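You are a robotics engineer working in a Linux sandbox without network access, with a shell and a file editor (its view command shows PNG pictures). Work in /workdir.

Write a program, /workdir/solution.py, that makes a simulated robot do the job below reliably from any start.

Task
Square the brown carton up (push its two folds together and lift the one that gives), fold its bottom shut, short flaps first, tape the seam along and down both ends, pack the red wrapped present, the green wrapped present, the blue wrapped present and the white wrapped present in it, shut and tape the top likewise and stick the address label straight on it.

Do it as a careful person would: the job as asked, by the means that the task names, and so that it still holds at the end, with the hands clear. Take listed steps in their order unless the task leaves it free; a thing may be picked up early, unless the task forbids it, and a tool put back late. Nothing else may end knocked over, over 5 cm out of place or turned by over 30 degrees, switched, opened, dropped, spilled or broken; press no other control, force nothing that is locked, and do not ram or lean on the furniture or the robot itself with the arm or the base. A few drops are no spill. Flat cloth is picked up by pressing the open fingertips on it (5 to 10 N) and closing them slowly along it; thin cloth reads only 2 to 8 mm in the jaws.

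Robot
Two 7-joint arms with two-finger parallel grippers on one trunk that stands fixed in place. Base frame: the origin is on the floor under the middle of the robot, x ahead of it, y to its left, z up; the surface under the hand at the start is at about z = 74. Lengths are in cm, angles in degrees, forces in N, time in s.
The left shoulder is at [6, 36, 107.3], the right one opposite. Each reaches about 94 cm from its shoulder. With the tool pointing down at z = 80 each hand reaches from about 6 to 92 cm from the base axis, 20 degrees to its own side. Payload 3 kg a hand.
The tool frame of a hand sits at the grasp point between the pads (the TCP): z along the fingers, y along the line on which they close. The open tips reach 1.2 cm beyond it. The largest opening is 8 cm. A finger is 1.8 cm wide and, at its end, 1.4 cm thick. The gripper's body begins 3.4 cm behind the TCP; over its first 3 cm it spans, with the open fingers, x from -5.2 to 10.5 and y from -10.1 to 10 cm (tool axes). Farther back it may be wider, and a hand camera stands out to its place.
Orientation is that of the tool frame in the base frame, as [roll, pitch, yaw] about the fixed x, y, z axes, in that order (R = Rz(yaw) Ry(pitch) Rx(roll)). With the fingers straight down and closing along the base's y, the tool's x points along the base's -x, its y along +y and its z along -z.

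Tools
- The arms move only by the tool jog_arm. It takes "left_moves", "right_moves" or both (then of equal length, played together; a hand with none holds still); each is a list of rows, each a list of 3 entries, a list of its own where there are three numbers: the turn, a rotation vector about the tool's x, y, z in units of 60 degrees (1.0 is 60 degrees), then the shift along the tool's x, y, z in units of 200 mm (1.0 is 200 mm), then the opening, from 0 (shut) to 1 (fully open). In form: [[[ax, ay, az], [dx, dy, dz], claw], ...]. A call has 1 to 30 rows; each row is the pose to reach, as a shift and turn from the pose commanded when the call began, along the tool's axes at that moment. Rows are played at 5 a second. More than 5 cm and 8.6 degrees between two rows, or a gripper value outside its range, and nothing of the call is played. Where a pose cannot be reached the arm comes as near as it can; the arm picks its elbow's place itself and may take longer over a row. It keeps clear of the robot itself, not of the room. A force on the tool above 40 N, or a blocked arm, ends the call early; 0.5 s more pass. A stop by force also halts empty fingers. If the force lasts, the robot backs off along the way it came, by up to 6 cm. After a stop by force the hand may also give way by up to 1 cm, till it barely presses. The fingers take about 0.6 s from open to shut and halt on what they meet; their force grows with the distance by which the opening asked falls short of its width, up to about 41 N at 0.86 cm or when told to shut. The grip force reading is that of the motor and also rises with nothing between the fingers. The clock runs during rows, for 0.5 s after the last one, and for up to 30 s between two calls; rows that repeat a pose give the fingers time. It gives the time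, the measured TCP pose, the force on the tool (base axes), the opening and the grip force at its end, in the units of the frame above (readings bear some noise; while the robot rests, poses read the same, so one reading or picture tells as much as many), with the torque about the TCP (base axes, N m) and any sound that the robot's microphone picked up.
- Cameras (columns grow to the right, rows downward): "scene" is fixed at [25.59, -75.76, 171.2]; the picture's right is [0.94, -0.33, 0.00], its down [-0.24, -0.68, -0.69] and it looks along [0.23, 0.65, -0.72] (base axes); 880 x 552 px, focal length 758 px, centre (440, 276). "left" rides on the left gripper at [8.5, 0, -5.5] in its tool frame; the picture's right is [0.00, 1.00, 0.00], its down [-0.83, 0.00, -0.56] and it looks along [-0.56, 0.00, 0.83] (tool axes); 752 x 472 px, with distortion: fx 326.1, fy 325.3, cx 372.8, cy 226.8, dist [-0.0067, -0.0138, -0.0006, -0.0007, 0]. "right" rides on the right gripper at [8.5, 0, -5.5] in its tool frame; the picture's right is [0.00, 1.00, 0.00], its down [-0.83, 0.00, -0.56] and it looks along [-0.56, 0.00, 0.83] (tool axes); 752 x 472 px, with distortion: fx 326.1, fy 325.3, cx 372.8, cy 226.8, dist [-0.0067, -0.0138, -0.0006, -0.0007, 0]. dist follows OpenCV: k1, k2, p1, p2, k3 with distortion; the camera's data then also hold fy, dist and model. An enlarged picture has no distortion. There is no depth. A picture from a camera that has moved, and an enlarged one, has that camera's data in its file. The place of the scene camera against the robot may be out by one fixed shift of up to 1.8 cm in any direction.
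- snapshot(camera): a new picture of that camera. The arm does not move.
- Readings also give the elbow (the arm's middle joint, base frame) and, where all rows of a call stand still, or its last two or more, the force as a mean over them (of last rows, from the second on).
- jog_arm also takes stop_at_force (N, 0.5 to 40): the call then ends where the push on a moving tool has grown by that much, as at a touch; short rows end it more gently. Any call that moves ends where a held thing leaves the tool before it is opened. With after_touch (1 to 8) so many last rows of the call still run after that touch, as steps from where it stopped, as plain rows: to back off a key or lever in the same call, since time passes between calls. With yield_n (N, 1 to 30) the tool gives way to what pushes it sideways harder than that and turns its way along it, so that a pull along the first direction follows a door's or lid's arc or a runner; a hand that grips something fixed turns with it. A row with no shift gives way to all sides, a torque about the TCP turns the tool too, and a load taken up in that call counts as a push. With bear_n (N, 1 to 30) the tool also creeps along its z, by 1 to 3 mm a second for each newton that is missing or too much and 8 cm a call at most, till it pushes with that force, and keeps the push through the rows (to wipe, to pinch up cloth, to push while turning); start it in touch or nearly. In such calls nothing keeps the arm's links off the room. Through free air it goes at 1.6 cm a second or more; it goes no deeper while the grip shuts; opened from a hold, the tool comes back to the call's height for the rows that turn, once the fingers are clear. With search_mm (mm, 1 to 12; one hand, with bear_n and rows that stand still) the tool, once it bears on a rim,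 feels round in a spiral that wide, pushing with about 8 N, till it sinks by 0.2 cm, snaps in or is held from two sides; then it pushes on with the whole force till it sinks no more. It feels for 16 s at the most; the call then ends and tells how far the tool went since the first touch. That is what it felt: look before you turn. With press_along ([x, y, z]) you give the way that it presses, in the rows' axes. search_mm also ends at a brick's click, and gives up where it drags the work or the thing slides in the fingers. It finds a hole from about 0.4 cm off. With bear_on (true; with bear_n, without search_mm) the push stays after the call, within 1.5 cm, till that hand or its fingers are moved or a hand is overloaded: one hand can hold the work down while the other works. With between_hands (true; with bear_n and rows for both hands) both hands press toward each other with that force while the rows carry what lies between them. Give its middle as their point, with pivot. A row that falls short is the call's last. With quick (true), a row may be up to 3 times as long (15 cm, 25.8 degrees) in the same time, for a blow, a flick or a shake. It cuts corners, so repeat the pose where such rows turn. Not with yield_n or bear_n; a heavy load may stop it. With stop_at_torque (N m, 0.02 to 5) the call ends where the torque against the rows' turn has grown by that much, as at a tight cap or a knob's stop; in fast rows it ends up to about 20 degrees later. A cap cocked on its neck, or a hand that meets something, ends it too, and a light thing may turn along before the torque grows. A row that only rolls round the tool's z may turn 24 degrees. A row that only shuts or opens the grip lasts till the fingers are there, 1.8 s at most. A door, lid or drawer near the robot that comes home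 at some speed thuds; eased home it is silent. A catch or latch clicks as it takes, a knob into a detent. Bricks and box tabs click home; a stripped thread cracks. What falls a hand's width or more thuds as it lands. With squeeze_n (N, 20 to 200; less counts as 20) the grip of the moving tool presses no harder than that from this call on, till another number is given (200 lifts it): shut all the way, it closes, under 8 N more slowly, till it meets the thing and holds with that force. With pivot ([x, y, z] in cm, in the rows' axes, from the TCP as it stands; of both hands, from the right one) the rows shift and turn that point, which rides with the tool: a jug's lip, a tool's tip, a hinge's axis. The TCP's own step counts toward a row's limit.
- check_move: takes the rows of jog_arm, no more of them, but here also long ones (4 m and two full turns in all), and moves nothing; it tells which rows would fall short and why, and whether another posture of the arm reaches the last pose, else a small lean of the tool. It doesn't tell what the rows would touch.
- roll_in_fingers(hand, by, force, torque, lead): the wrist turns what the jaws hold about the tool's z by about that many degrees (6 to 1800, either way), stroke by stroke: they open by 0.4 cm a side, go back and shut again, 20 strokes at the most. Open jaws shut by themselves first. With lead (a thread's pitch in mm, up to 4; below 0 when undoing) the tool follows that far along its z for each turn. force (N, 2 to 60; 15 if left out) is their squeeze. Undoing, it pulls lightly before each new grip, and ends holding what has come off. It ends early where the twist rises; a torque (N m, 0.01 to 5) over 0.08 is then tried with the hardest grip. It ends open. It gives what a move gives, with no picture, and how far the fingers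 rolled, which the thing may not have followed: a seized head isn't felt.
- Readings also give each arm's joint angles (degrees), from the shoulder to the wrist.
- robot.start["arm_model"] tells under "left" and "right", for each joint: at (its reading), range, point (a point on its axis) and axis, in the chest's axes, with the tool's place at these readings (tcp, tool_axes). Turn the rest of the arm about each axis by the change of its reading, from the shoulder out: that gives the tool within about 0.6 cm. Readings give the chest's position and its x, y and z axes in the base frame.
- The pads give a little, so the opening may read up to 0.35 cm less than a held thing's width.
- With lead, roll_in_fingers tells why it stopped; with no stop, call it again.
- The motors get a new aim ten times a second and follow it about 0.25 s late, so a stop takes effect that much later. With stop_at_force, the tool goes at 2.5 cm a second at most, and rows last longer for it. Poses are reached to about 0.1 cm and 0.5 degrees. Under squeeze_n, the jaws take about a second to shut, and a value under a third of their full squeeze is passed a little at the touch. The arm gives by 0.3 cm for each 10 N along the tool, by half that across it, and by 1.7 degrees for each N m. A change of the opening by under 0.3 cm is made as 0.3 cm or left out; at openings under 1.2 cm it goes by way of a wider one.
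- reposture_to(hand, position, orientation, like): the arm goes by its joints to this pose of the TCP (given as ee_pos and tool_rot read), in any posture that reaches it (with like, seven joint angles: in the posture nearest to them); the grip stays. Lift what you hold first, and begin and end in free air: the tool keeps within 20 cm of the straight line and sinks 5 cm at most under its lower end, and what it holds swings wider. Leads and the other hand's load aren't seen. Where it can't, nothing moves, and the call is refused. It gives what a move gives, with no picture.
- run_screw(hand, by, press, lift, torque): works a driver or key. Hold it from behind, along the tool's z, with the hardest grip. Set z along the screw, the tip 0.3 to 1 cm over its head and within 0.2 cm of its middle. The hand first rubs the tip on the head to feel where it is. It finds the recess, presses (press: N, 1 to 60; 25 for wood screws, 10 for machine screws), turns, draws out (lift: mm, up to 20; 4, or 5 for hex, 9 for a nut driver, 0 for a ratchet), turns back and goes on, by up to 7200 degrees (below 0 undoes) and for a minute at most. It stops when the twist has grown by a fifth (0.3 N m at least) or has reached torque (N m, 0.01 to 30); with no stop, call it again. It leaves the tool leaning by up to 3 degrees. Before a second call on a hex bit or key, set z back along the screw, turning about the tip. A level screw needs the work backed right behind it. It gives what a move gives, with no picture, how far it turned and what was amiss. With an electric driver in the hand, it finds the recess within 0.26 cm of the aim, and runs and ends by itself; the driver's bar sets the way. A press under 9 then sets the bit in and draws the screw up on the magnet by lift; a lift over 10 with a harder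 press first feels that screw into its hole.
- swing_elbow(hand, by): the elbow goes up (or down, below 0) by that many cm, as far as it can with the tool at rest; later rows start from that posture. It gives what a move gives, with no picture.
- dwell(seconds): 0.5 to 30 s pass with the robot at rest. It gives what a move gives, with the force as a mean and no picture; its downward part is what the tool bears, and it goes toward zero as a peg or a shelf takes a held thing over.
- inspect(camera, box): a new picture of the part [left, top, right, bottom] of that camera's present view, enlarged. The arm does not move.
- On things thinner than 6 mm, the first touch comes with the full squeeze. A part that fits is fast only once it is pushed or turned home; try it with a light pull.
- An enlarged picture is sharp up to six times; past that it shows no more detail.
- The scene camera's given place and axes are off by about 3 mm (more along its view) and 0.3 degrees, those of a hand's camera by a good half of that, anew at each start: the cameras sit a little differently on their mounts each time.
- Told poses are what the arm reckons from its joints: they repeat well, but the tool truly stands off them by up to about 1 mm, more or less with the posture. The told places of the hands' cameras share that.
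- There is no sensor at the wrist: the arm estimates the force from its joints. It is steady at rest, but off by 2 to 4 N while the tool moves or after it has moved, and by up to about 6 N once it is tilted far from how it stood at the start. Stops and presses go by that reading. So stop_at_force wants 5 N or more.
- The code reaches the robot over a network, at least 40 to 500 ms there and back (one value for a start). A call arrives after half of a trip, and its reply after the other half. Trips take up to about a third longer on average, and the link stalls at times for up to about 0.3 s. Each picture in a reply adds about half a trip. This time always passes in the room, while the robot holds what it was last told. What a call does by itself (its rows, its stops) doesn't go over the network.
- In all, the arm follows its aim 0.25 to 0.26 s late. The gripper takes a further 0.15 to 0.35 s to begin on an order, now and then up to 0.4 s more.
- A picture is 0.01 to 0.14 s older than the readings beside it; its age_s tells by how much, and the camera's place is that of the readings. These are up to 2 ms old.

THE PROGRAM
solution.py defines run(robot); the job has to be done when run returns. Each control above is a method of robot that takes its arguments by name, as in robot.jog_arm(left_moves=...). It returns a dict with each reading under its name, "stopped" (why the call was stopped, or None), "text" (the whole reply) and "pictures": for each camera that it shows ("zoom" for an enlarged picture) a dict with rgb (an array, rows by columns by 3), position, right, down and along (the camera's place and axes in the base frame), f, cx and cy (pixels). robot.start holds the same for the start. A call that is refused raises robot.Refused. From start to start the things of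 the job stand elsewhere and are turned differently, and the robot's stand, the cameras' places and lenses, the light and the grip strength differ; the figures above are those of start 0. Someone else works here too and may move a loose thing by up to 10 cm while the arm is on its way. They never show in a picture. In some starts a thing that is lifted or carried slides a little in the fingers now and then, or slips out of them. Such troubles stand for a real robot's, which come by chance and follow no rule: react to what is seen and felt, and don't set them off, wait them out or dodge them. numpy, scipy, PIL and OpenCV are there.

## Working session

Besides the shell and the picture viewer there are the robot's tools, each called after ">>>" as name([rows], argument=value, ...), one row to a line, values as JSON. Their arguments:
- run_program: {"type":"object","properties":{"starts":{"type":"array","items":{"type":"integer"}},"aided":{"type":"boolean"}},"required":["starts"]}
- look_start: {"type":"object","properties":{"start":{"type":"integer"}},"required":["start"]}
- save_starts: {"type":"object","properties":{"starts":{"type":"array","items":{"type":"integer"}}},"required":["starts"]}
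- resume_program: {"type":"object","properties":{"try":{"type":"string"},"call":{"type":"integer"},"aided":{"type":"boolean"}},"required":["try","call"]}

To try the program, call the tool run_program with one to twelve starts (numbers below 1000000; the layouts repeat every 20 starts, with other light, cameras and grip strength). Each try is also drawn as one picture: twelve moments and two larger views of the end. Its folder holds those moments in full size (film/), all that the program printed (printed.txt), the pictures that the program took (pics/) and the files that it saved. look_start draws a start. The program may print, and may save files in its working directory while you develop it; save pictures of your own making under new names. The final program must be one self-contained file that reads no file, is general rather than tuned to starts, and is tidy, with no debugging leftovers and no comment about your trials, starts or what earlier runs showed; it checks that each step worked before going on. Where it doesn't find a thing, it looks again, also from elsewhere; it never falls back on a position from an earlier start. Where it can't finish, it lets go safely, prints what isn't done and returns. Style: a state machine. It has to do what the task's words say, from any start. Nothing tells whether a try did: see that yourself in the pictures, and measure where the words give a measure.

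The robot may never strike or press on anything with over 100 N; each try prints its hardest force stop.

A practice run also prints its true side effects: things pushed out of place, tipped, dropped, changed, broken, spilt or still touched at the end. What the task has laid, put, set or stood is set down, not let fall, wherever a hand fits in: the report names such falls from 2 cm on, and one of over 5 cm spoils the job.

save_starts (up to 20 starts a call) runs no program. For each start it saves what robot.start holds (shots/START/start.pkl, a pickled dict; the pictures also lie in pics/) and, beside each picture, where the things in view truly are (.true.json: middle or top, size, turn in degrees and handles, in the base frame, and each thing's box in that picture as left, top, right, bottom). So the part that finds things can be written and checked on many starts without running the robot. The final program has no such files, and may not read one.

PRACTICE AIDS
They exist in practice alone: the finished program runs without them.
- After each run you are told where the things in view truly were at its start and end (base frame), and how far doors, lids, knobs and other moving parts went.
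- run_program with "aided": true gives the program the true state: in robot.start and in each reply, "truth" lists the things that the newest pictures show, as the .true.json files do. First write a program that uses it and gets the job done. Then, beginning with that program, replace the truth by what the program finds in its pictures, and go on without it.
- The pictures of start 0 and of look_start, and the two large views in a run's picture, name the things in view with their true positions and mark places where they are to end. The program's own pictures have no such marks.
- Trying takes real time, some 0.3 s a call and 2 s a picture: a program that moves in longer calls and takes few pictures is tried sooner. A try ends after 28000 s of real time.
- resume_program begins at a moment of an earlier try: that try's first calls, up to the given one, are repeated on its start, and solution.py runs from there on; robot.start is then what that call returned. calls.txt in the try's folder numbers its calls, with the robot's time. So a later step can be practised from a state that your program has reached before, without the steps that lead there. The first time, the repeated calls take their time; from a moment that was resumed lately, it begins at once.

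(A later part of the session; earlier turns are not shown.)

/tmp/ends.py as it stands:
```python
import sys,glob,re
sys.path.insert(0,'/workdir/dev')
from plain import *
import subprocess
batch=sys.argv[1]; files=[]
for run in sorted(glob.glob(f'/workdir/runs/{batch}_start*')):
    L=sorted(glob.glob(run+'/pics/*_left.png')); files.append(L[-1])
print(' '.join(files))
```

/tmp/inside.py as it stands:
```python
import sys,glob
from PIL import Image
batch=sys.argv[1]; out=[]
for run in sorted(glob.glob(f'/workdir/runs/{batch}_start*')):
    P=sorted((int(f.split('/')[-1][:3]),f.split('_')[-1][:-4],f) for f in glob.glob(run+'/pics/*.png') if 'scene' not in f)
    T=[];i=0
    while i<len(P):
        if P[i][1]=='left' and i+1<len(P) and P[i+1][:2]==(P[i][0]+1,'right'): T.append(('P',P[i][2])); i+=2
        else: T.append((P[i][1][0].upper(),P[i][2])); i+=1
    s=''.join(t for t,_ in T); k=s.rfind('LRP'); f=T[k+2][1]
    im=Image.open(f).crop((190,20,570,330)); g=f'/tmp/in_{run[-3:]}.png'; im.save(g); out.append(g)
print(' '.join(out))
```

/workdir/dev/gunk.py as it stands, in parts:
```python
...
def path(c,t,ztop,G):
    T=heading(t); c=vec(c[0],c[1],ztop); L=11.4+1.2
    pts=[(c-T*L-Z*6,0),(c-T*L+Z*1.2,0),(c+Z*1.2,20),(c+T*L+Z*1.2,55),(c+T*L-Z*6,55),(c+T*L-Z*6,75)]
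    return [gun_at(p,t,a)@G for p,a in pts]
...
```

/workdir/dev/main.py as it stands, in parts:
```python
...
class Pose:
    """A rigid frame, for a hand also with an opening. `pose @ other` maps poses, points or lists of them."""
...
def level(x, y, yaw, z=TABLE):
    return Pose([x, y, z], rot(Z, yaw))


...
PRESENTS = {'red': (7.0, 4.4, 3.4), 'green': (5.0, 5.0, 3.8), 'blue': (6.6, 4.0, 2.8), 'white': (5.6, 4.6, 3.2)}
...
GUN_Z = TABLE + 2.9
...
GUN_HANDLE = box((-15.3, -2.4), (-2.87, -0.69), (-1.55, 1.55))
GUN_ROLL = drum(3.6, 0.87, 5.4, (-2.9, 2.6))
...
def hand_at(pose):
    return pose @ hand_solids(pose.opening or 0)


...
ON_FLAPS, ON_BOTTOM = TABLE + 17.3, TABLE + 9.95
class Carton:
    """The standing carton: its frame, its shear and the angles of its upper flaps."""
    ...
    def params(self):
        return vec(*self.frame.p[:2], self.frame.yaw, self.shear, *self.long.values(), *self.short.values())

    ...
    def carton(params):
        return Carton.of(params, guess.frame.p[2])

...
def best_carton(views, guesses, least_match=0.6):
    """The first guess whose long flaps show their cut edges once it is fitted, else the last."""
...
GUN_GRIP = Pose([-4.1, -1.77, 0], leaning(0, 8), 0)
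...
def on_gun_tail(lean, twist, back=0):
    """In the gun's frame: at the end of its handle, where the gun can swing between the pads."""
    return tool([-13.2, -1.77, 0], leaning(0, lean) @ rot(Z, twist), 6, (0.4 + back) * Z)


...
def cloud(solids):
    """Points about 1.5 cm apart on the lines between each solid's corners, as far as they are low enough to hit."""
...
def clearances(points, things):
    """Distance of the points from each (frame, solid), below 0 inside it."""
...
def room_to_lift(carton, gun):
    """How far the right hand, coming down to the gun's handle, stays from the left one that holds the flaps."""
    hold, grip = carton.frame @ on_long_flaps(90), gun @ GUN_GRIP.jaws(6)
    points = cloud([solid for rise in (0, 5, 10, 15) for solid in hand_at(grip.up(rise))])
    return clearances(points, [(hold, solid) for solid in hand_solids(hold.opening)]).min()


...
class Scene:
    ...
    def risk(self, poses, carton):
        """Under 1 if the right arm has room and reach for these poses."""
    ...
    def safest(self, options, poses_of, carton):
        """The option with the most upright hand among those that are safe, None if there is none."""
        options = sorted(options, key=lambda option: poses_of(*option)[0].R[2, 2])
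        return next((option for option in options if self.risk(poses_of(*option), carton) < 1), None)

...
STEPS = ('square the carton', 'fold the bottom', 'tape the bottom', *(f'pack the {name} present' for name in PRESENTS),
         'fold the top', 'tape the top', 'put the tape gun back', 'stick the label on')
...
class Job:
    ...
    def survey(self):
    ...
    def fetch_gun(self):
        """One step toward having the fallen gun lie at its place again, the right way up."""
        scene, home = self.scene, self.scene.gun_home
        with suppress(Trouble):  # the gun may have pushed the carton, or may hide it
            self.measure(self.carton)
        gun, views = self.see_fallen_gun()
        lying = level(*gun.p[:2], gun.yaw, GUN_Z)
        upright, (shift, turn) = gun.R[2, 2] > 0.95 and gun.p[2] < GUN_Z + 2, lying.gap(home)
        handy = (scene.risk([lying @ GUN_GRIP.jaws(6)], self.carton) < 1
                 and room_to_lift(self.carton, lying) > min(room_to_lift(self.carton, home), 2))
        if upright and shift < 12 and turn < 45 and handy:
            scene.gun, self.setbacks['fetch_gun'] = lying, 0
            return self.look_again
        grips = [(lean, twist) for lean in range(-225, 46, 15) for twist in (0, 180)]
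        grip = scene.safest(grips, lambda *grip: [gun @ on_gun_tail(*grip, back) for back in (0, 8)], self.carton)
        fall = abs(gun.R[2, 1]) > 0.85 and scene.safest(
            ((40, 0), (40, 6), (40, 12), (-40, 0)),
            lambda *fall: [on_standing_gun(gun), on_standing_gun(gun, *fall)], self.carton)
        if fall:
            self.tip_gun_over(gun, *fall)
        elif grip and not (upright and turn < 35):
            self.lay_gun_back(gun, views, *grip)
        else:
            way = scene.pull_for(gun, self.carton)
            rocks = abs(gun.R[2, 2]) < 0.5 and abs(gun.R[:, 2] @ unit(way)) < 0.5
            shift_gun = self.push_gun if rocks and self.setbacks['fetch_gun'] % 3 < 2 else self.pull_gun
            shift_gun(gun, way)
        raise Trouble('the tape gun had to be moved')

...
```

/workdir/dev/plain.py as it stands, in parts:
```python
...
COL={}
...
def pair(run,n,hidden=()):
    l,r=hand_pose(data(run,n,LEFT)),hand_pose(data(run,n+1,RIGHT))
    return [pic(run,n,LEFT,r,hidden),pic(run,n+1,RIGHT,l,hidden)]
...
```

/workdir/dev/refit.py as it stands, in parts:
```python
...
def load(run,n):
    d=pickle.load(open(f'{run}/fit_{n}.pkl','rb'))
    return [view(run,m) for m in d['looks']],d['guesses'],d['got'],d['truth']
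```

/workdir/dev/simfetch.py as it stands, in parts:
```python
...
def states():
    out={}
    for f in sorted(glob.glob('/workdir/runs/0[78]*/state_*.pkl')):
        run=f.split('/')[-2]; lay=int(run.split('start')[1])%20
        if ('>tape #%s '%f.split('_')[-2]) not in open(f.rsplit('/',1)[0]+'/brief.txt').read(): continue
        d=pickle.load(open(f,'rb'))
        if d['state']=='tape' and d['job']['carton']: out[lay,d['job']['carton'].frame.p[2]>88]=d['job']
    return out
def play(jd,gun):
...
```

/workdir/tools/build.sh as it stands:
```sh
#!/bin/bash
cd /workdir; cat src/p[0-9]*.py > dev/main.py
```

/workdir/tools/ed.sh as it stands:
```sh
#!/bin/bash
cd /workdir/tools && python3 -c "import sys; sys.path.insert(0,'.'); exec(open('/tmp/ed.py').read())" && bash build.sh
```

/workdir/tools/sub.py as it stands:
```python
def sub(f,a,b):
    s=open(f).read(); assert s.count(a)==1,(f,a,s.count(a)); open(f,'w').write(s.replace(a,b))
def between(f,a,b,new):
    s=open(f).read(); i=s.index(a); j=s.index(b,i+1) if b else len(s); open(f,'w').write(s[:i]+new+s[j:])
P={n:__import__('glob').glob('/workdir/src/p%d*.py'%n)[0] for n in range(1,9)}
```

View /workdir/view/m.png

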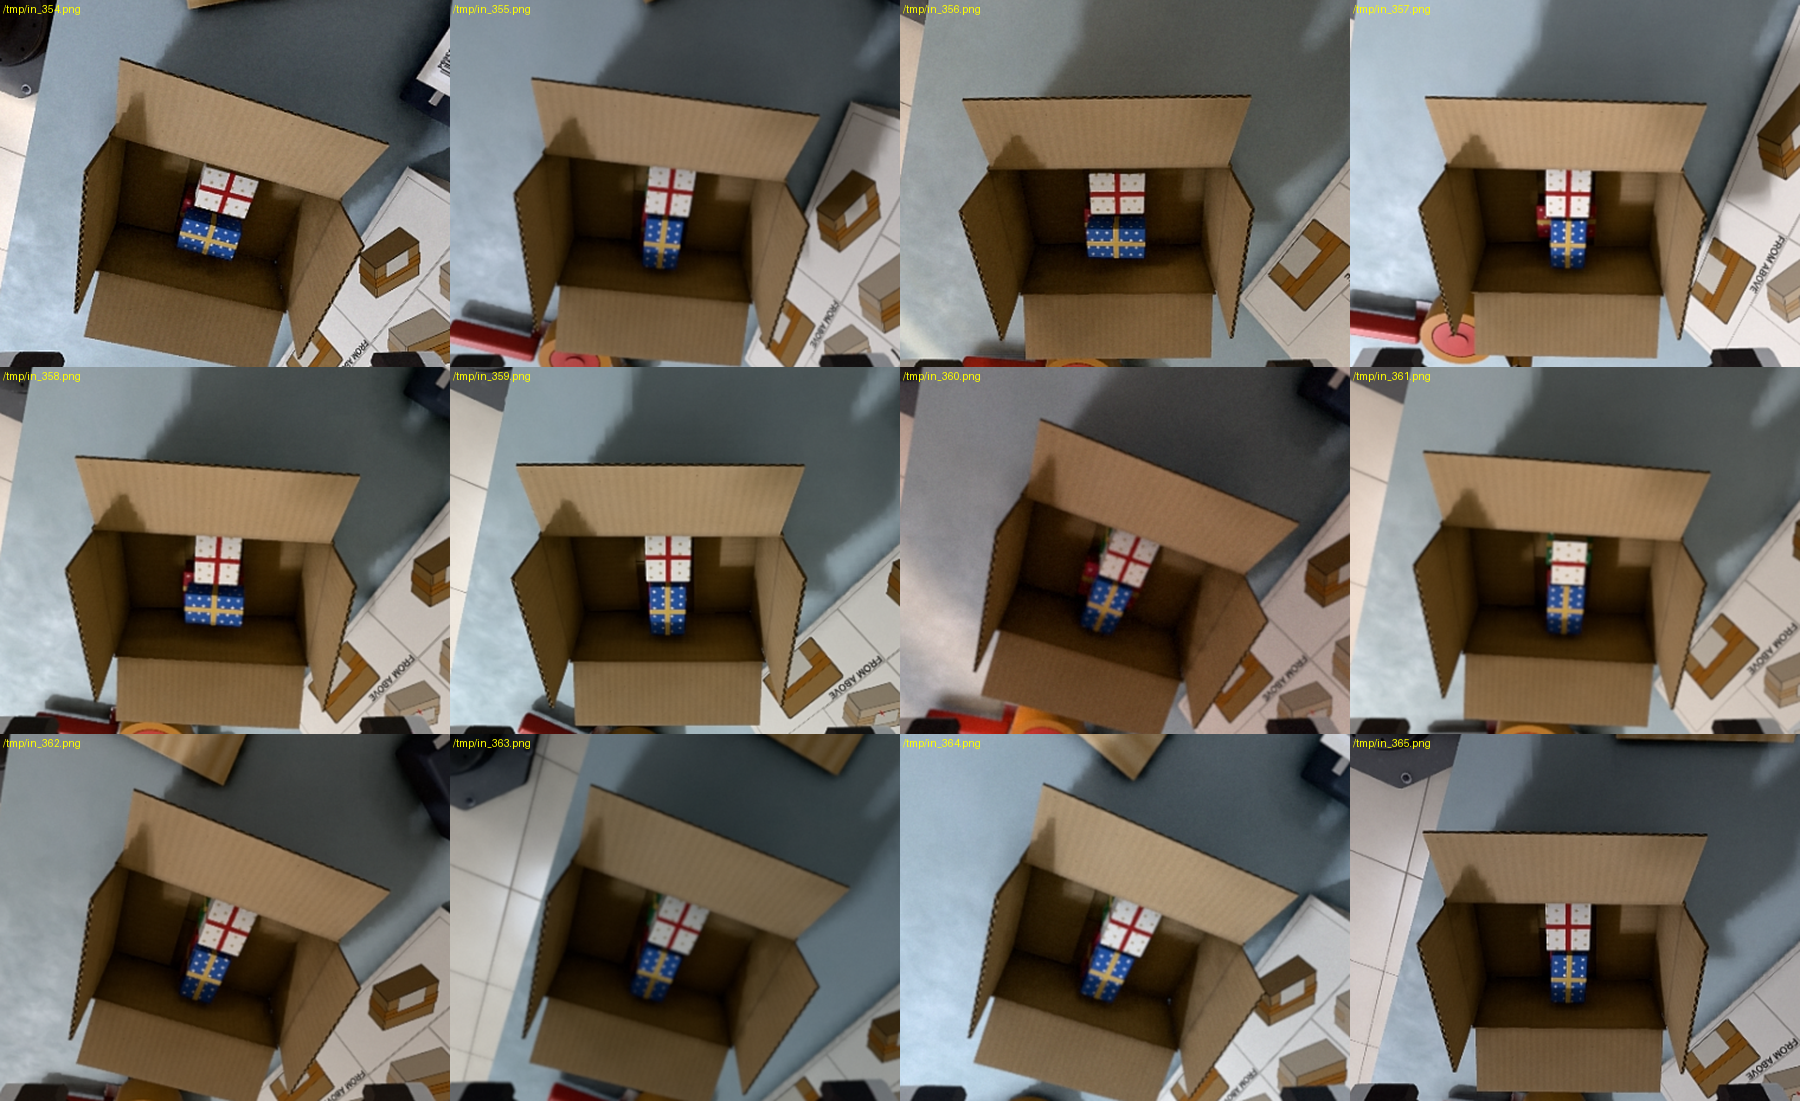

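```bash
cd /workdir && cat > /tmp/ed.py <<'EOF'
from sub import *
sub(P[8], '''min(room_to_lift(self.carton, home), 2))''', '''min(room_to_lift(self.carton, home) - 0.3, 1.5))''')
EOF
tools/ed.sh; sed -i 's/    job.see_fallen_gun=lambda: (st\[.gun.\],\[\])/&; job.measure=lambda *a: None/' dev/simfetch.py
cat > /tmp/rooms.py <<'EOF'
import sys; sys.path.insert(0,'/workdir/dev')
from simfetch import *
S=states()
for key in sorted(S):
    jd=S[key]; sc=jd['scene']; c=jd['carton']; h=sc.gun_home
    print(key,'home %.1f'%room_to_lift(c,h),'laid %.1f %.1f'%tuple(room_to_lift(c,level(max(h.p[0],55),h.p[1],y,GUN_Z)) for y in(-15,h.yaw)),end=' | ')
    print(play(jd,level(*h.p[:2],h.yaw,GUN_Z)),play(jd,level(h.p[0]+5,h.p[1],h.yaw-44,GUN_Z)),play(jd,level(h.p[0],h.p[1]+3,h.yaw-25,GUN_Z)))
EOF
(timeout 250 python3 /tmp/rooms.py > /tmp/rooms.txt 2>&1 &) ; timeout 250 python3 dev/simfetch.py 1 120; cat /tmp/rooms.txt
```

```text
38
188 0 [ 16 148  19   5]
(1, np.False_) home 18.7 laid 17.4 18.7 | (True, []) (True, []) (True, [])
(1, np.True_) home 14.7 laid 13.1 14.7 | (True, []) (True, []) (True, [])
(2, np.False_) home 15.6 laid 14.3 15.6 | (True, []) (True, []) (True, [])
(2, np.True_) home 17.0 laid 15.5 17.0 | (True, []) (True, []) (True, [])
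(3, np.False_) home 17.3 laid 18.0 17.3 | (True, []) (True, []) (True, [])
(3, np.True_) home 16.8 laid 17.3 16.8 | (True, []) (True, []) (True, [])
(4, np.False_) home 14.6 laid 14.2 14.6 | (True, []) (True, []) (True, [])
(4, np.True_) home 22.6 laid 21.0 22.6 | (True, []) (True, []) (True, [])
(5, np.False_) home 17.7 laid 17.2 17.7 | (True, []) (True, []) (True, [])
(5, np.True_) home 11.7 laid 11.3 11.7 | (True, []) (True, []) (True, [])
(6, np.False_) home 7.2 laid 6.4 7.2 | (True, []) (True, []) (True, [])
(6, np.True_) home 13.2 laid 11.4 13.2 | (True, []) (True, []) (True, [])
(7, np.False_) home 22.6 laid 21.2 22.6 | (True, []) (True, []) (True, [])
(7, np.True_) home 14.5 laid 13.0 14.5 | (True, []) (True, []) (True, [])
(8, np.False_) home 2.8 laid 4.0 4.2 | (True, []) (True, []) (True, ['P7'])
(8, np.True_) home 7.8 laid 8.3 9.2 | (True, []) (True, []) (True, [])
(9, np.False_) home 6.7 laid 7.2 6.7 | (True, []) (True, []) (True, [])
(9, np.True_) home 10.1 laid 10.2 10.1 | (True, []) (True, []) (True, [])
(10, np.False_) home 17.4 laid 16.0 17.4 | (True, []) (True, []) (True, [])
(10, np.True_) home 11.6 laid 12.6 11.6 | (True, []) (True, []) (True, [])
(11, np.False_) home 12.3 laid 12.3 12.3 | (True, []) (True, []) (True, [])
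(11, np.True_) home 10.7 laid 10.2 10.7 | (True, []) (True, []) (True, [])
(12, np.False_) home 30.4 laid 28.8 30.4 | (True, []) (True, []) (True, [])
(12, np.True_) home 31.5 laid 30.4 31.7 | (True, []) (True, []) (True, [])
(13, np.False_) home 22.7 laid 20.4 22.7 | (True, []) (True, []) (True, [])
(13, np.True_) home 17.1 laid 15.5 17.2 | (True, []) (True, []) (True, [])
(14, np.False_) home 27.9 laid 27.7 27.9 | (True, []) (True, []) (True, [])
(14, np.True_) home 25.0 laid 24.7 25.0 | (True, []) (True, []) (True, [])
(15, np.False_) home 1.5 laid 4.1 3.6 | (True, []) (True, ['L']) (True, ['P6'])
(15, np.True_) home 7.4 laid 6.9 7.8 | (True, []) (True, []) (True, [])
(16, np.False_) home 7.4 laid 7.1 7.4 | (True, []) (True, []) (True, [])
(16, np.True_) home 12.3 laid 11.0 12.3 | (True, []) (True, []) (True, [])
(17, np.False_) home 4.7 laid 6.9 7.0 | (True, []) (True, []) (True, ['P7'])
(17, np.True_) home 6.0 laid 6.9 7.6 | (True, []) (True, []) (True, [])
(18, np.False_) home 23.0 laid 21.7 23.2 | (True, []) (True, []) (True, [])
(18, np.True_) home 16.3 laid 15.8 16.7 | (True, []) (True, []) (True, [])
(19, np.False_) home 32.6 laid 32.6 32.6 | (True, []) (True, []) (True, [])
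(19, np.True_) home 15.2 laid 15.2 15.2 | (True, []) (True, []) (True, [])
```

```bash
cd /workdir && cat > /tmp/case.py <<'EOF'
import sys,pickle; sys.path.insert(0,'/workdir/dev')
from plain import *
run='/workdir/runs/095_start355'; job=survey(run); sc=job.scene
print(sc.gun_home.p,sc.gun_home.yaw,sc.edge,sc.left_end,sc.label.p,sc.board.p)
sc.presents={n:None for n in PRESENTS}; sc.gun=None; sc.gun_home=level(51.2,-35.5,3,GUN_Z)
c=best_carton(pair(run,396),[Carton(level(48.95,-12.45,29,ON_BOTTOM),2,(40,40),(88,88))]); print(c.params())
pickle.dump((sc,job.flat,c,{h:COL[run,h] for h in HANDS}),open('/workdir/dev/case355.pkl','wb'))
EOF
python3 /tmp/case.py && cat > solution.py <<'EOF'
import sys,pickle; sys.path.insert(0,'/workdir/dev')
import probe
from main import *
def prepare(job):
    job.scene,job.flat,job.carton,job.arms.table_colour=pickle.load(open('/workdir/dev/case355.pkl','rb'))
    job.place=job.carton.frame; job.gun_grip=GUN_GRIP; job.done=set(STEPS[:8]); job.setbacks['take_gun']=1; job.setbacks['tape']=1
def run(robot):
    probe.run(robot,first='look_again',prepare=prepare)
EOF
```

```text
[ 50.80035398 -34.96817617  76.9       ] 4.497111017256311 29.333333333333368 58.999999999997954 [67.05915835 27.33598454 81.5       ] [44.33333333 23.66666667 74.        ]
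[ 49.05146318 -12.5642257   29.75675686  -1.77887298  38.5
  41.5         87.88976159  88.        ]
```

>>> resume_program(try="095_start355", call=369, aided=false)

```text
start 355: the program ran to its end; ended at 1010 s after 161 calls; force stops 0; side effects: none; picture: runs/096_start355/film.png
truly, at the start (base frame, cm): brown carton middle [51.2, -1.4, 74.2], turned -86.0 degrees; wrapped present middle [43.1, 30.4, 76.5], turned -36.0 degrees; brown carton inside top [46.7, -1.7, 81.8], turned -86.0 degrees; wrapped present middle [50.8, 24.1, 76.7], turned -43.0 degrees; wrapped present middle [37.8, 23.9, 76.2], turned -41.0 degrees; wrapped present middle [45.5, 17.6, 76.4], turned -34.0 degrees; address label middle [66.8, 27.5, 81.5], turned -85.0 degrees; brown carton back top flap middle [61.0, -15.8, 75.1], turned to 0.0 degrees (shut 90.0, open 0.0); brown carton back wall middle [52.2, -16.4, 75.1], turned to 178.0 degrees (shut 90.0, open 0.0); brown carton right top flap middle [60.9, -19.3, 74.4], turned to -0.0 degrees (shut 90.0, open 0.0); brown carton back bottom flap middle [43.3, -16.9, 75.1], turned to 0.0 degrees (shut 90.0, open 0.0); brown carton right bottom flap middle [43.9, -20.4, 74.4], turned to -0.0 degrees (shut 90.0, open 0.0); present board middle [44.3, 24.0, 74.4], turned -39.0 degrees; red tape gun middle [50.7, -34.9, 76.9], turned 5.0 degrees; brown carton front top flap middle [60.0, -0.8, 74.2], turned to 0.0 degrees (shut 90.0, open 0.0); label feeder middle [69.4, 27.7, 77.7], turned -85.0 degrees
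truly, at the end (base frame, cm): brown carton middle [45.3, -5.4, 79.2], turned 27.0 degrees; address label middle [47.1, -9.2, 84.5], turned -62.0 degrees; brown carton front top flap middle [47.0, -8.8, 84.3], turned to 90.3 degrees (shut 90.0, open 0.0); brown carton right top flap middle [55.7, -8.8, 83.9], turned to 90.0 degrees (shut 90.0, open 0.0); brown carton back top flap middle [51.2, -15.3, 84.3], turned to 90.3 degrees (shut 90.0, open 0.0); brown carton left top flap middle [42.5, -15.3, 83.9], turned to 90.0 degrees (shut 90.0, open 0.0); brown carton right wall middle [59.0, -6.9, 79.2], turned to 87.4 degrees (shut 90.0, open 0.0); brown carton back wall middle [52.9, -18.7, 79.2], turned to 92.6 degrees (shut 90.0, open 0.0); brown carton left wall middle [39.2, -17.2, 79.2], turned to 87.4 degrees (shut 90.0, open 0.0); red tape gun middle [51.3, -35.4, 76.9], turned 3.0 degrees; present board middle [44.3, 24.0, 74.4], turned -39.0 degrees; carton leaflet middle [84.7, -5.1, 87.3], turned -74.0 degrees
truly, parts that move: brown carton back top flap turns from 90 (shut) to 0 (open) degrees: 0 at the start, -123.8 to 90.3 on the way, 90.3 at the end; brown carton back wall turns from 90 (shut) to 0 (open) degrees: 178 at the start, 45.8 to 178 on the way, 92.6 at the end; brown carton right top flap turns from 90 (shut) to 0 (open) degrees: -0 at the start, -0 to 119 on the way, 90 at the end; brown carton back bottom flap turns from 90 (shut) to 0 (open) degrees: 0 at the start, -14.6 to 90.3 on the way, 90 at the end; brown carton right bottom flap turns from 90 (shut) to 0 (open) degrees: -0 at the start, -0 to 119.4 on the way, 89.7 at the end; brown carton front top flap turns from 90 (shut) to 0 (open) degrees: 0 at the start, -125.9 to 90.3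 on the way, 90.3 at the end; brown carton left top flap turns from 90 (shut) to 0 (open) degrees: 0 at the start, -0.6 to 118.9 on the way, 90 at the end; brown carton left wall turns from 90 (shut) to 0 (open) degrees: 2 at the start, 2 to 134.2 on the way, 87.4 at the end
fetch_gun: the hand met the tape gun too early
fetch_gun: the tape gun had to be moved
All done.
```

```bash
cd /workdir && cp dev/main_095.py solution.py && cut -c1-200 runs/096_start355/brief.txt && grep -n "too early" -B6 runs/096_start355/log.txt | cut -c1-230 | head -20; awk 'length>120{print FILENAME": "FNR}' dev/main.py
```

```text
>look_again #0 t713 
>fetch_gun #0 t713 
 #3 carton [49.1,-12.6,30.2] z84 sh-3 L[40,42] S[87,87] m0.79
 #20 fallen [56.1,-34.7,77.0] x[0.76,-0.65,0.02] z[-0.03,-0.0,1.0] true None [10, 15, 20] 3s
 #24 fallen [56.1,-34.6,77.1] x[0.77,-0.63,0.02] z[-0.06,-0.04,1.0] true None [10, 15, 20, 24] 0s
TROUBLE #26 fetch_gun the hand met the tape gun too early
>look_again #28 t756 
>fetch_gun #28 t756 
 #34 carton [49.1,-12.6,30.2] z84 sh-3 L[38,42] S[86,85] m0.79
 #49 fallen [55.9,-34.6,76.9] x[0.75,-0.66,-0.0] z[0.0,-0.01,1.0] true None [41, 45, 49] 2s
TROUBLE #54 fetch_gun the tape gun had to be moved
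>look_again #56 t806 
>fetch_gun #56 t806 
 #61 carton [49.1,-12.6,30.2] z84 sh-3 L[40,42] S[86,85] m0.77
 #76 fallen [59.0,-39.7,77.0] x[0.75,-0.66,0.03] z[-0.04,0.0,1.0] true None [68, 72, 76] 3s
>look_again #76 t828 
 #82 carton [49.1,-12.6,30.1] z84 sh-2 L[40,42] S[85,84] m0.83
>hold_flaps_shut #82 t838 
 #90 carton [49.0,-12.2,28.5] z84 sh-3 L[90,90] S[90,90] m0.89
>take_gun #90 t852 
 #92 find_gun  [58.8,-39.7,-41.2] 
>tape #97 t869 
>check_taped #125 t939 
 #129 carton [49.1,-12.1,27.8] z84 sh-1 L[92,91] S[90,90] m0.87
>tidy_gun #129 t944 
>take_label #129 t944 
 #133 find_label  [66.8,27.6,5.7] 
 #134 carton [49.5,-12.4,28.6] z84 sh2 L[92,91] S[90,90] m0.89
>lay_label #139 t968 
>press_label #146 t984 
 #148 find_label_on_lid  [46.9,-9.0,27.3] 
 #159 find_label_on_lid  [46.9,-9.1,27.3] 
>stand_clear #159 t1006 
END #161 t1010 real687 elbow41/59 margin(10, 'lJ7#89') done11
26-#22 t743  come_over:1680 lay_gun_back:1721 | r[49.3,-31.4,92.1] F[1,2,1] o6.0 g0 q[0,14,-5,124,26,80,21]
27-#23 t748  come_over:1680 lay_gun_back:1721 | r[49.2,-31.4,82.7] F[2,3,2] o6.0 g0 q[0,26,-4,124,29,71,16]
28-#24 snapshot right lay_gun_back:1722 fetch_gun:1667
29-==  #24 fallen [56.1,-34.6,77.1] x[0.77,-0.63,0.02] z[-0.06,-0.04,1.0] true None [10, 15, 20, 24] 0s
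30-#25 t749  grip_gun:1591 lay_gun_back:1723 | r[47.9,-30.5,81.0] F[2,2,0] o6.0 g0 q[0,26,-3,127,30,67,12]
31-#26 t751  grip_gun:1592 lay_gun_back:1723 | r[46.4,-29.2,79.0] F[2,3,1] o6.0 g0 q[1,27,-2,130,32,63,12] stopped in row 8 (right hand): the force on the tool changed by as much as was asked; the commanded pose now lies on the ro
32:== TROUBLE #26 fetch_gun the hand met the tape gun too early
```

View /workdir/runs/096_start355/film.png

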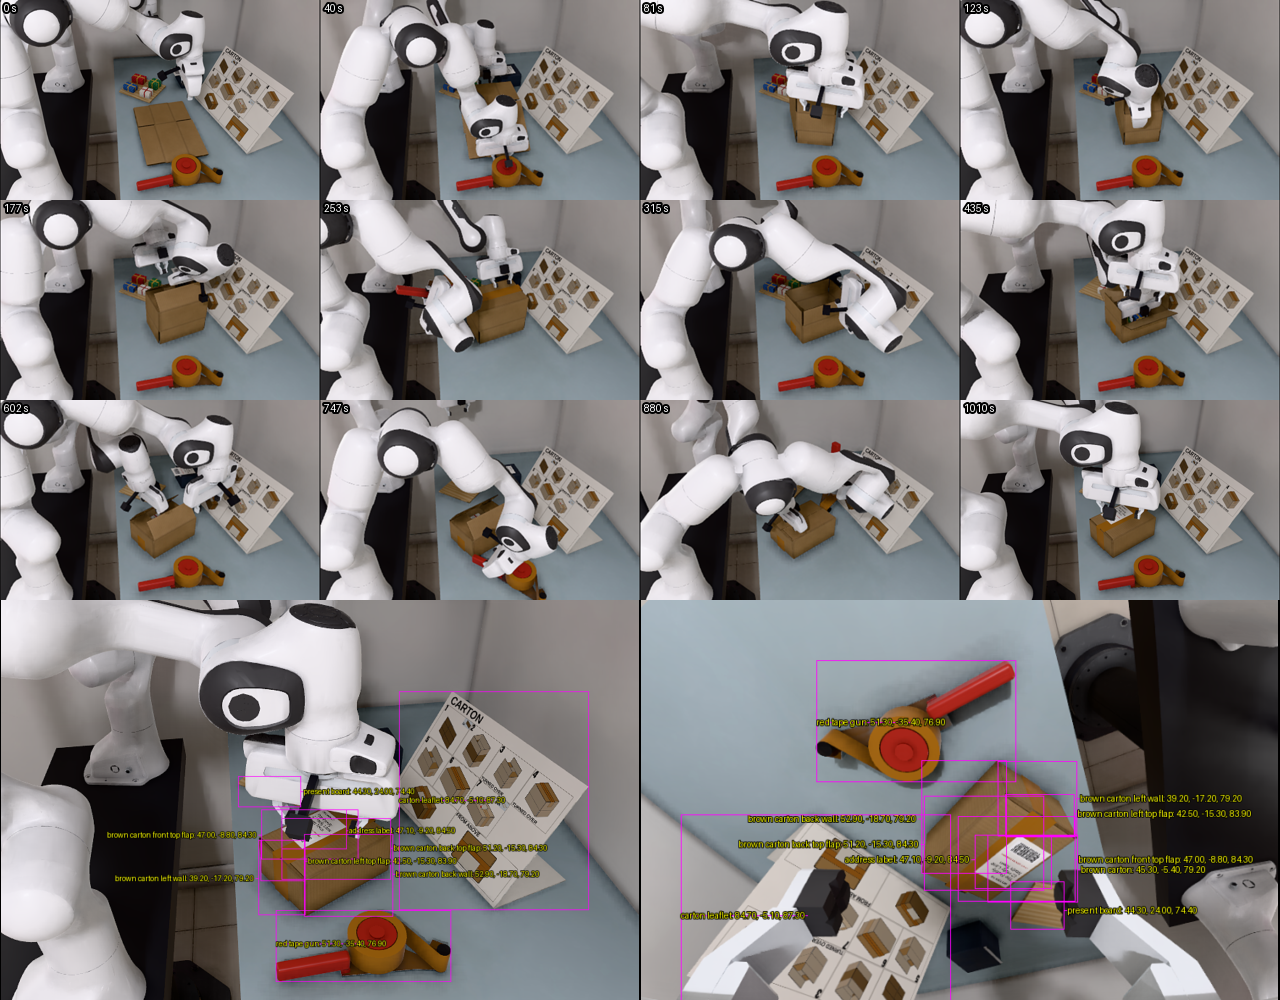

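```bash
cd /workdir && cat > /tmp/t.py <<'EOF'
import sys,pickle; sys.path.insert(0,'/workdir/dev')
from main import *
sc,flat,c,_=pickle.load(open('/workdir/dev/case355.pkl','rb'))
gun=level(56.1,-34.7,-40.5,GUN_Z)
grips=[(lean, twist) for lean in range(-225, 46, 15) for twist in (0, 180)]
print('chosen',sc.safest(grips, lambda *grip: [gun @ on_gun_tail(*grip, back) for back in (0, 8)], c))
for g in grips:
    r=min(clearances(cloud(hand_at(on_gun_tail(*g,b))),[(Pose([0,0,0]),GUN_ROLL)])[0] for b in (0,3))
    h=clearances(cloud(hand_at(on_gun_tail(*g))[2:]),[(Pose([0,0,0]),GUN_HANDLE)])[0]
    if min(r,h)<1.5: print(g,'roll %.1f handle %.1f'%(r,h),'risk %.1f'%sc.risk([gun @ on_gun_tail(*g, back) for back in (0, 8)],c))
EOF
python3 /tmp/t.py; grep -n "^def leaning" -A4 dev/main.py
```

```text
chosen (45, 0)
(-225, 0) roll -2.2 handle -0.2 risk 12300.3
(-225, 180) roll 1.2 handle -1.1 risk 12300.3
(-210, 0) roll -1.5 handle 0.5 risk 17030.5
(-210, 180) roll 3.1 handle -0.2 risk 17030.5
(-195, 0) roll 1.1 handle 1.3 risk 19847.0
(-135, 0) roll 10.2 handle 1.3 risk 12307.2
(-135, 180) roll 10.2 handle 1.3 risk 12307.2
(-120, 180) roll 10.3 handle 1.2 risk 6991.3
(-60, 0) roll 10.3 handle 1.2 risk 139.5
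(-45, 0) roll 10.2 handle 1.3 risk 35.8
(-45, 180) roll 10.2 handle 1.3 risk 35.3
(15, 180) roll 1.1 handle 1.3 risk 7.3
(30, 0) roll 3.2 handle -0.1 risk 2.2
(30, 180) roll -1.5 handle 0.5 risk 3.0
(45, 0) roll 1.2 handle -0.2 risk 0.7
(45, 180) roll -2.5 handle -0.2 risk 1.1
742:def leaning(yaw, lean):
743-    """Like down(yaw), with the hand leaning away from its camera."""
744-    return down(yaw) @ rot(Y, lean)
745-
746-
```

```bash
cd /workdir && cat > /tmp/ed.py <<'EOF'
from sub import *
sub(P[8], 'range(-225, 46, 15)', 'range(-195, 16, 15)')
EOF
tools/ed.sh; (timeout 200 python3 dev/simfetch.py 2 100 > /tmp/s2.txt 2>&1 &); timeout 200 python3 dev/simfetch.py 1 100; sleep 3; cat /tmp/s2.txt; diff dev/main_095.py dev/main.py
```

```text
38
122 0 [10 89 18  5]
38
122 0 [ 8 91 19  4]
984a985,991
> def room_to_lift(carton, gun):
>     """How far the right hand, coming down to the gun's handle, stays from the left one that holds the flaps."""
>     hold, grip = carton.frame @ on_long_flaps(90), gun @ GUN_GRIP.jaws(6)
>     points = cloud([solid for rise in (0, 5, 10, 15) for solid in hand_at(grip.up(rise))])
>     return clearances(points, [(hold, solid) for solid in hand_solids(hold.opening)]).min()
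> 
> 
1647c1654,1656
<         if upright and shift < 12 and turn < 45 and scene.risk([lying @ GUN_GRIP.jaws(6)], self.carton) < 1:
---
>         handy = (scene.risk([lying @ GUN_GRIP.jaws(6)], self.carton) < 1
>                  and room_to_lift(self.carton, lying) > min(room_to_lift(self.carton, home) - 0.3, 1.5))
>         if upright and shift < 12 and turn < 45 and handy:
1650c1659
<         grips = [(lean, twist) for lean in range(-225, 46, 15) for twist in (0, 180)]
---
>         grips = [(lean, twist) for lean in range(-195, 16, 15) for twist in (0, 180)]
```

```bash
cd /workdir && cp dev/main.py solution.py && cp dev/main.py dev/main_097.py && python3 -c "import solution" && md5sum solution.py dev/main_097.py
```

```text
29a741005f6e3ac443551c6621a8c54e  solution.py
29a741005f6e3ac443551c6621a8c54e  dev/main_097.py
```

>>> run_program(starts=[366,367,368,369,370,371,372,373,374,375,376,377], aided=false)

```text
start 366: the program ran to its end; ended at 787 s after 406 calls; force stops 0; side effects: none; picture: runs/097_start366/film.png
truly, at the start (base frame, cm): brown carton middle [47.6, -9.4, 74.2], turned -63.0 degrees; wrapped present middle [37.7, 16.4, 76.5], turned 97.0 degrees; brown carton inside top [43.7, -11.5, 81.8], turned -63.0 degrees; wrapped present middle [37.0, 26.4, 76.7], turned 90.0 degrees; wrapped present middle [46.1, 17.1, 76.2], turned 92.0 degrees; wrapped present middle [45.3, 27.0, 76.4], turned 99.0 degrees; address label middle [65.1, 25.2, 81.5], turned -78.0 degrees; label feeder middle [67.7, 25.8, 77.7], turned -78.0 degrees; present board middle [41.5, 21.7, 74.4], turned 94.0 degrees; brown carton back top flap middle [62.4, -18.6, 75.1], turned to 0.0 degrees (shut 90.0, open 0.0); brown carton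 back wall middle [54.5, -22.7, 75.1], turned to 178.0 degrees (shut 90.0, open 0.0); brown carton right top flap middle [63.7, -21.9, 74.4], turned to -0.0 degrees (shut 90.0, open 0.0); brown carton right wall middle [56.2, -25.8, 74.4], turned to 2.0 degrees (shut 90.0, open 0.0); brown carton back bottom flap middle [46.7, -26.8, 75.1], turned to 0.0 degrees (shut 90.0, open 0.0); brown carton right bottom flap middle [48.6, -29.7, 74.4], turned to -0.0 degrees (shut 90.0, open 0.0); brown carton front top flap middle [55.5, -5.3, 74.2], turned to 0.0 degrees (shut 90.0, open 0.0)
truly, at the end (base frame, cm): brown carton middle [50.1, -14.2, 79.2], turned 13.0 degrees; address label middle [51.0, -17.7, 84.5], turned -77.0 degrees; brown carton front top flap middle [51.0, -17.9, 84.3], turned to 90.3 degrees (shut 90.0, open 0.0); brown carton right top flap middle [59.4, -20.1, 83.9], turned to 90.0 degrees (shut 90.0, open 0.0); brown carton left top flap middle [44.9, -23.1, 83.9], turned to 90.0 degrees (shut 90.0, open 0.0); brown carton back top flap middle [53.3, -25.3, 84.3], turned to 90.2 degrees (shut 90.0, open 0.0); brown carton right wall middle [63.0, -19.1, 79.2], turned to 87.4 degrees (shut 90.0, open 0.0); red tape gun middle [57.5, -45.9, 76.9], turned 25.0 degrees; brown carton back wall middle [54.2, -29.0, 79.2], turned to 92.6 degrees (shut 90.0, open 0.0); brown carton left wall middle [41.3, -24.2, 79.2], turned to 87.4 degrees (shut 90.0, open 0.0); present board middle [41.5, 21.7, 74.4], turned 94.0 degrees; carton leaflet middle [84.9, -6.3, 87.3], turned -88.0 degrees; label feeder middle [67.7, 25.8, 77.7], turned -78.0 degrees
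truly, parts that move: brown carton back top flap turns from 90 (shut) to 0 (open) degrees: 0 at the start, -124.4 to 90.3 on the way, 90.2 at the end; brown carton back wall turns from 90 (shut) to 0 (open) degrees: 178 at the start, 45.2 to 178 on the way, 92.6 at the end; brown carton right top flap turns from 90 (shut) to 0 (open) degrees: -0 at the start, -0 to 118.5 on the way, 90 at the end; brown carton right wall turns from 90 (shut) to 0 (open) degrees: 2 at the start, 2 to 134.8 on the way, 87.4 at the end; brown carton back bottom flap turns from 90 (shut) to 0 (open) degrees: 0 at the start, -13.7 to 90.3 on the way, 90 at the end; brown carton right bottom flap turns from 90 (shut) to 0 (open) degrees: -0 at the start, -0 to 117.6 on the way, 89.7 at the end; brown carton front top flap turns from 90 (shut) to 0 (open) degrees: 0 at the start, -126 to 90.3 on the way, 90.3 at the end; brown carton front bottom flap turns from 90 (shut) to 0 (open) degrees: 0 at the start, -5.5 to 90.3 on the way, 90 at the end
All done.

start 367: the program ran to its end; ended at 914 s after 418 calls; force stops 0; side effects: none; picture: runs/097_start367/film.png
truly, at the start (base frame, cm): brown carton middle [65.4, -2.5, 74.2], turned -116.0 degrees; wrapped present middle [60.7, 30.6, 76.5], turned -101.0 degrees; brown carton inside top [61.4, -0.6, 81.8], turned -116.0 degrees; wrapped present middle [58.2, 20.9, 76.7], turned -108.0 degrees; wrapped present middle [52.5, 32.7, 76.2], turned -106.0 degrees; wrapped present middle [50.1, 23.0, 76.4], turned -99.0 degrees; address label middle [75.4, 19.5, 81.5], turned -90.0 degrees; brown carton back top flap middle [66.8, -19.9, 75.1], turned to 0.0 degrees (shut 90.0, open 0.0); brown carton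 back wall middle [58.8, -16.0, 75.1], turned to 178.0 degrees (shut 90.0, open 0.0); present board middle [55.4, 26.8, 74.4], turned -104.0 degrees; brown carton right top flap middle [64.9, -22.9, 74.4], turned to -0.0 degrees (shut 90.0, open 0.0); brown carton right wall middle [57.3, -19.2, 74.4], turned to 2.0 degrees (shut 90.0, open 0.0); brown carton back bottom flap middle [50.8, -12.1, 75.1], turned to 0.0 degrees (shut 90.0, open 0.0); brown carton front top flap middle [73.4, -6.4, 74.2], turned to 0.0 degrees (shut 90.0, open 0.0); brown carton right bottom flap middle [49.6, -15.4, 74.4], turned to -0.0 degrees (shut 90.0, open 0.0); brown carton left top flap middle [74.6, -3.1, 74.8], turned to 0.0 degrees (shut 90.0, open 0.0)
truly, at the end (base frame, cm): brown carton middle [59.0, 5.7, 79.2], turned 1.0 degrees; address label middle [58.9, 1.8, 84.5], turned -89.0 degrees; brown carton front top flap middle [59.1, 1.9, 84.3], turned to 90.3 degrees (shut 90.0, open 0.0); brown carton back top flap middle [59.8, -5.8, 84.3], turned to 90.2 degrees (shut 90.0, open 0.0); brown carton left top flap middle [52.0, -1.9, 83.9], turned to 90.0 degrees (shut 90.0, open 0.0); brown carton right top flap middle [66.8, -2.0, 83.9], turned to 90.0 degrees (shut 90.0, open 0.0); brown carton back wall middle [59.8, -9.6, 79.2], turned to 92.6 degrees (shut 90.0, open 0.0); brown carton left wall middle [48.2, -2.1, 79.2], turned to 87.4 degrees (shut 90.0, open 0.0); brown carton right wall middle [70.6, -1.8, 79.2], turned to 87.4 degrees (shut 90.0, open 0.0); red tape gun middle [63.8, -42.8, 76.9], turned 10.0 degrees; label feeder middle [78.0, 19.5, 77.7], turned -90.0 degrees; carton leaflet middle [94.5, -8.5, 87.3], turned -90.0 degrees; present board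 middle [55.4, 26.8, 74.4], turned -104.0 degrees
truly, parts that move: brown carton back top flap turns from 90 (shut) to 0 (open) degrees: 0 at the start, -124.1 to 90.3 on the way, 90.2 at the end; brown carton back wall turns from 90 (shut) to 0 (open) degrees: 178 at the start, 45.8 to 178 on the way, 92.6 at the end; brown carton right top flap turns from 90 (shut) to 0 (open) degrees: -0 at the start, -0 to 118.6 on the way, 90 at the end; brown carton right wall turns from 90 (shut) to 0 (open) degrees: 2 at the start, 2 to 134.2 on the way, 87.4 at the end; brown carton back bottom flap turns from 90 (shut) to 0 (open) degrees: 0 at the start, -14 to 90.3 on the way, 90 at the end; brown carton front top flap turns from 90 (shut) to 0 (open) degrees: 0 at the start, -125.3 to 90.3 on the way, 90.3 at the end; brown carton right bottom flap turns from 90 (shut) to 0 (open) degrees: -0 at the start, -0 to 117.9 on the way, 89.7 at the end; brown carton left top flap turns from 90 (shut) to 0 (open) degrees: 0 at the start, -0.8 to 116.8 on the way, 90 at the end
All done.

start 368: the program ran to its end; ended at 540 s after 255 calls; force stops 0; side effects: none; picture: runs/097_start368/film.png
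truly, at the start (base frame, cm): brown carton middle [51.9, -9.2, 74.2], turned -114.0 degrees; wrapped present middle [37.4, 21.9, 76.5], turned 6.0 degrees; brown carton inside top [47.9, -7.4, 81.8], turned -114.0 degrees; wrapped present middle [47.4, 22.4, 76.7], turned -1.0 degrees; wrapped present middle [37.8, 13.5, 76.2], turned 1.0 degrees; wrapped present middle [47.8, 14.0, 76.4], turned 8.0 degrees; address label middle [65.8, 24.2, 81.5], turned -72.0 degrees; brown carton left top flap middle [61.1, -9.5, 74.8], turned to 0.0 degrees (shut 90.0, open 0.0); brown carton front top flap middle [60.0, -12.9, 74.2], turned to 0.0 degrees (shut 90.0, open 0.0); brown carton left wall middle [53.4, -6.0, 74.8], turned to 2.0 degrees (shut 90.0, open 0.0); carton leaflet middle [82.5, -14.8, 87.3], turned -77.0 degrees; brown carton back top flap middle [53.9, -26.5, 75.1], turned to 0.0 degrees (shut 90.0, open 0.0); brown carton back wall middle [45.8, -22.9, 75.1], turned to 178.0 degrees (shut 90.0, open 0.0); brown carton left bottom flap middle [45.7, -2.5, 74.8], turned to 0.0 degrees (shut 90.0, open 0.0); label feeder middle [68.3, 25.0, 77.7], turned -72.0 degrees; brown carton front bottom flap middle [43.9, -5.6, 74.2], turned to 0.0 degrees (shut 90.0, open 0.0)
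truly, at the end (base frame, cm): brown carton middle [57.2, -15.7, 79.2], turned 25.0 degrees; wrapped present middle [36.9, 22.0, 76.5], turned -54.0 degrees; brown carton inside top [60.4, -22.7, 74.8], turned 25.0 degrees; wrapped present middle [47.4, 22.4, 76.7], turned -1.0 degrees; wrapped present middle [37.8, 13.5, 76.2], turned 1.0 degrees; wrapped present middle [47.8, 14.0, 76.4], turned 8.0 degrees; address label middle [65.8, 24.2, 81.5], turned -72.0 degrees; present board middle [42.6, 18.0, 74.4], turned 3.0 degrees; brown carton left top flap middle [50.4, -27.2, 87.7], turned to -0.7 degrees (shut 90.0, open 0.0); brown carton back top flap middle [65.6, -32.5, 86.0], turned to -63.9 degrees (shut 90.0, open 0.0); red tape gun middle [47.6, -45.4, 76.9], turned 9.0 degrees; brown carton left wall middle [50.5, -27.2, 79.2], turned to 87.4 degrees (shut 90.0, open 0.0); brown carton back wall middle [64.1, -29.4, 79.2], turned to 92.6 degrees (shut 90.0, open 0.0); label feeder middle [68.3, 25.0, 77.7], turned -72.0 degrees; brown carton front top flap middle [55.7, -12.5, 85.9], turned to -65.0 degrees (shut 90.0, open 0.0); brown carton left bottom flap middle [53.9, -25.5, 74.6], turned to 89.9 degrees (shut 90.0, open 0.0)
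truly, parts that move: brown carton left top flap turns from 90 (shut) to 0 (open) degrees: 0 at the start, -0.7 to 0.1 on the way, -0.7 at the end; brown carton front top flap turns from 90 (shut) to 0 (open) degrees: 0 at the start, -126 to 3.8 on the way, -65 at the end; brown carton left wall turns from 90 (shut) to 0 (open) degrees: 2 at the start, 2 to 134.3 on the way, 87.4 at the end; brown carton back top flap turns from 90 (shut) to 0 (open) degrees: 0 at the start, -125.1 to 1 on the way, -63.9 at the end; brown carton back wall turns from 90 (shut) to 0 (open) degrees: 178 at the start, 45.7 to 178 on the way, 92.6 at the end; brown carton left bottom flap turns from 90 (shut) to 0 (open) degrees: 0 at the start, 0 to 119.9 on the way, 89.9 at the end; brown carton front bottom flap turns from 90 (shut) to 0 (open) degrees: 0 at the start, -3.9 to 90.3 on the way, 90.2 at the end; brown carton right top flap turns from 90 (shut) to 0 (open) degrees: -0 at the start, -0 to 1.2 on the way, 1.2 at the end
pack: stopped in row 14 (left hand): the held thing left the tool
pack: the red present lay too close to the carton
letting go: stopped in row 6 (left hand): the arm was blocked (forearm on something outside)
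letting go: stopped in row 1 (left hand): the arm was blocked (forearm on something outside)
look_again: stopped in row 2 (left hand): the arm was blocked (forearm on something outside)
letting go: stopped in row 1 (left hand): the arm was blocked (forearm on something outside)
letting go: stopped in row 1 (left hand): the arm was blocked (forearm on something outside)
look_again: stopped in row 2 (left hand): the arm was blocked (forearm on something outside)
letting go: stopped in row 1 (left hand): the arm was blocked (forearm on something outside)
letting go: stopped in row 1 (left hand): the arm was blocked (forearm on something outside)
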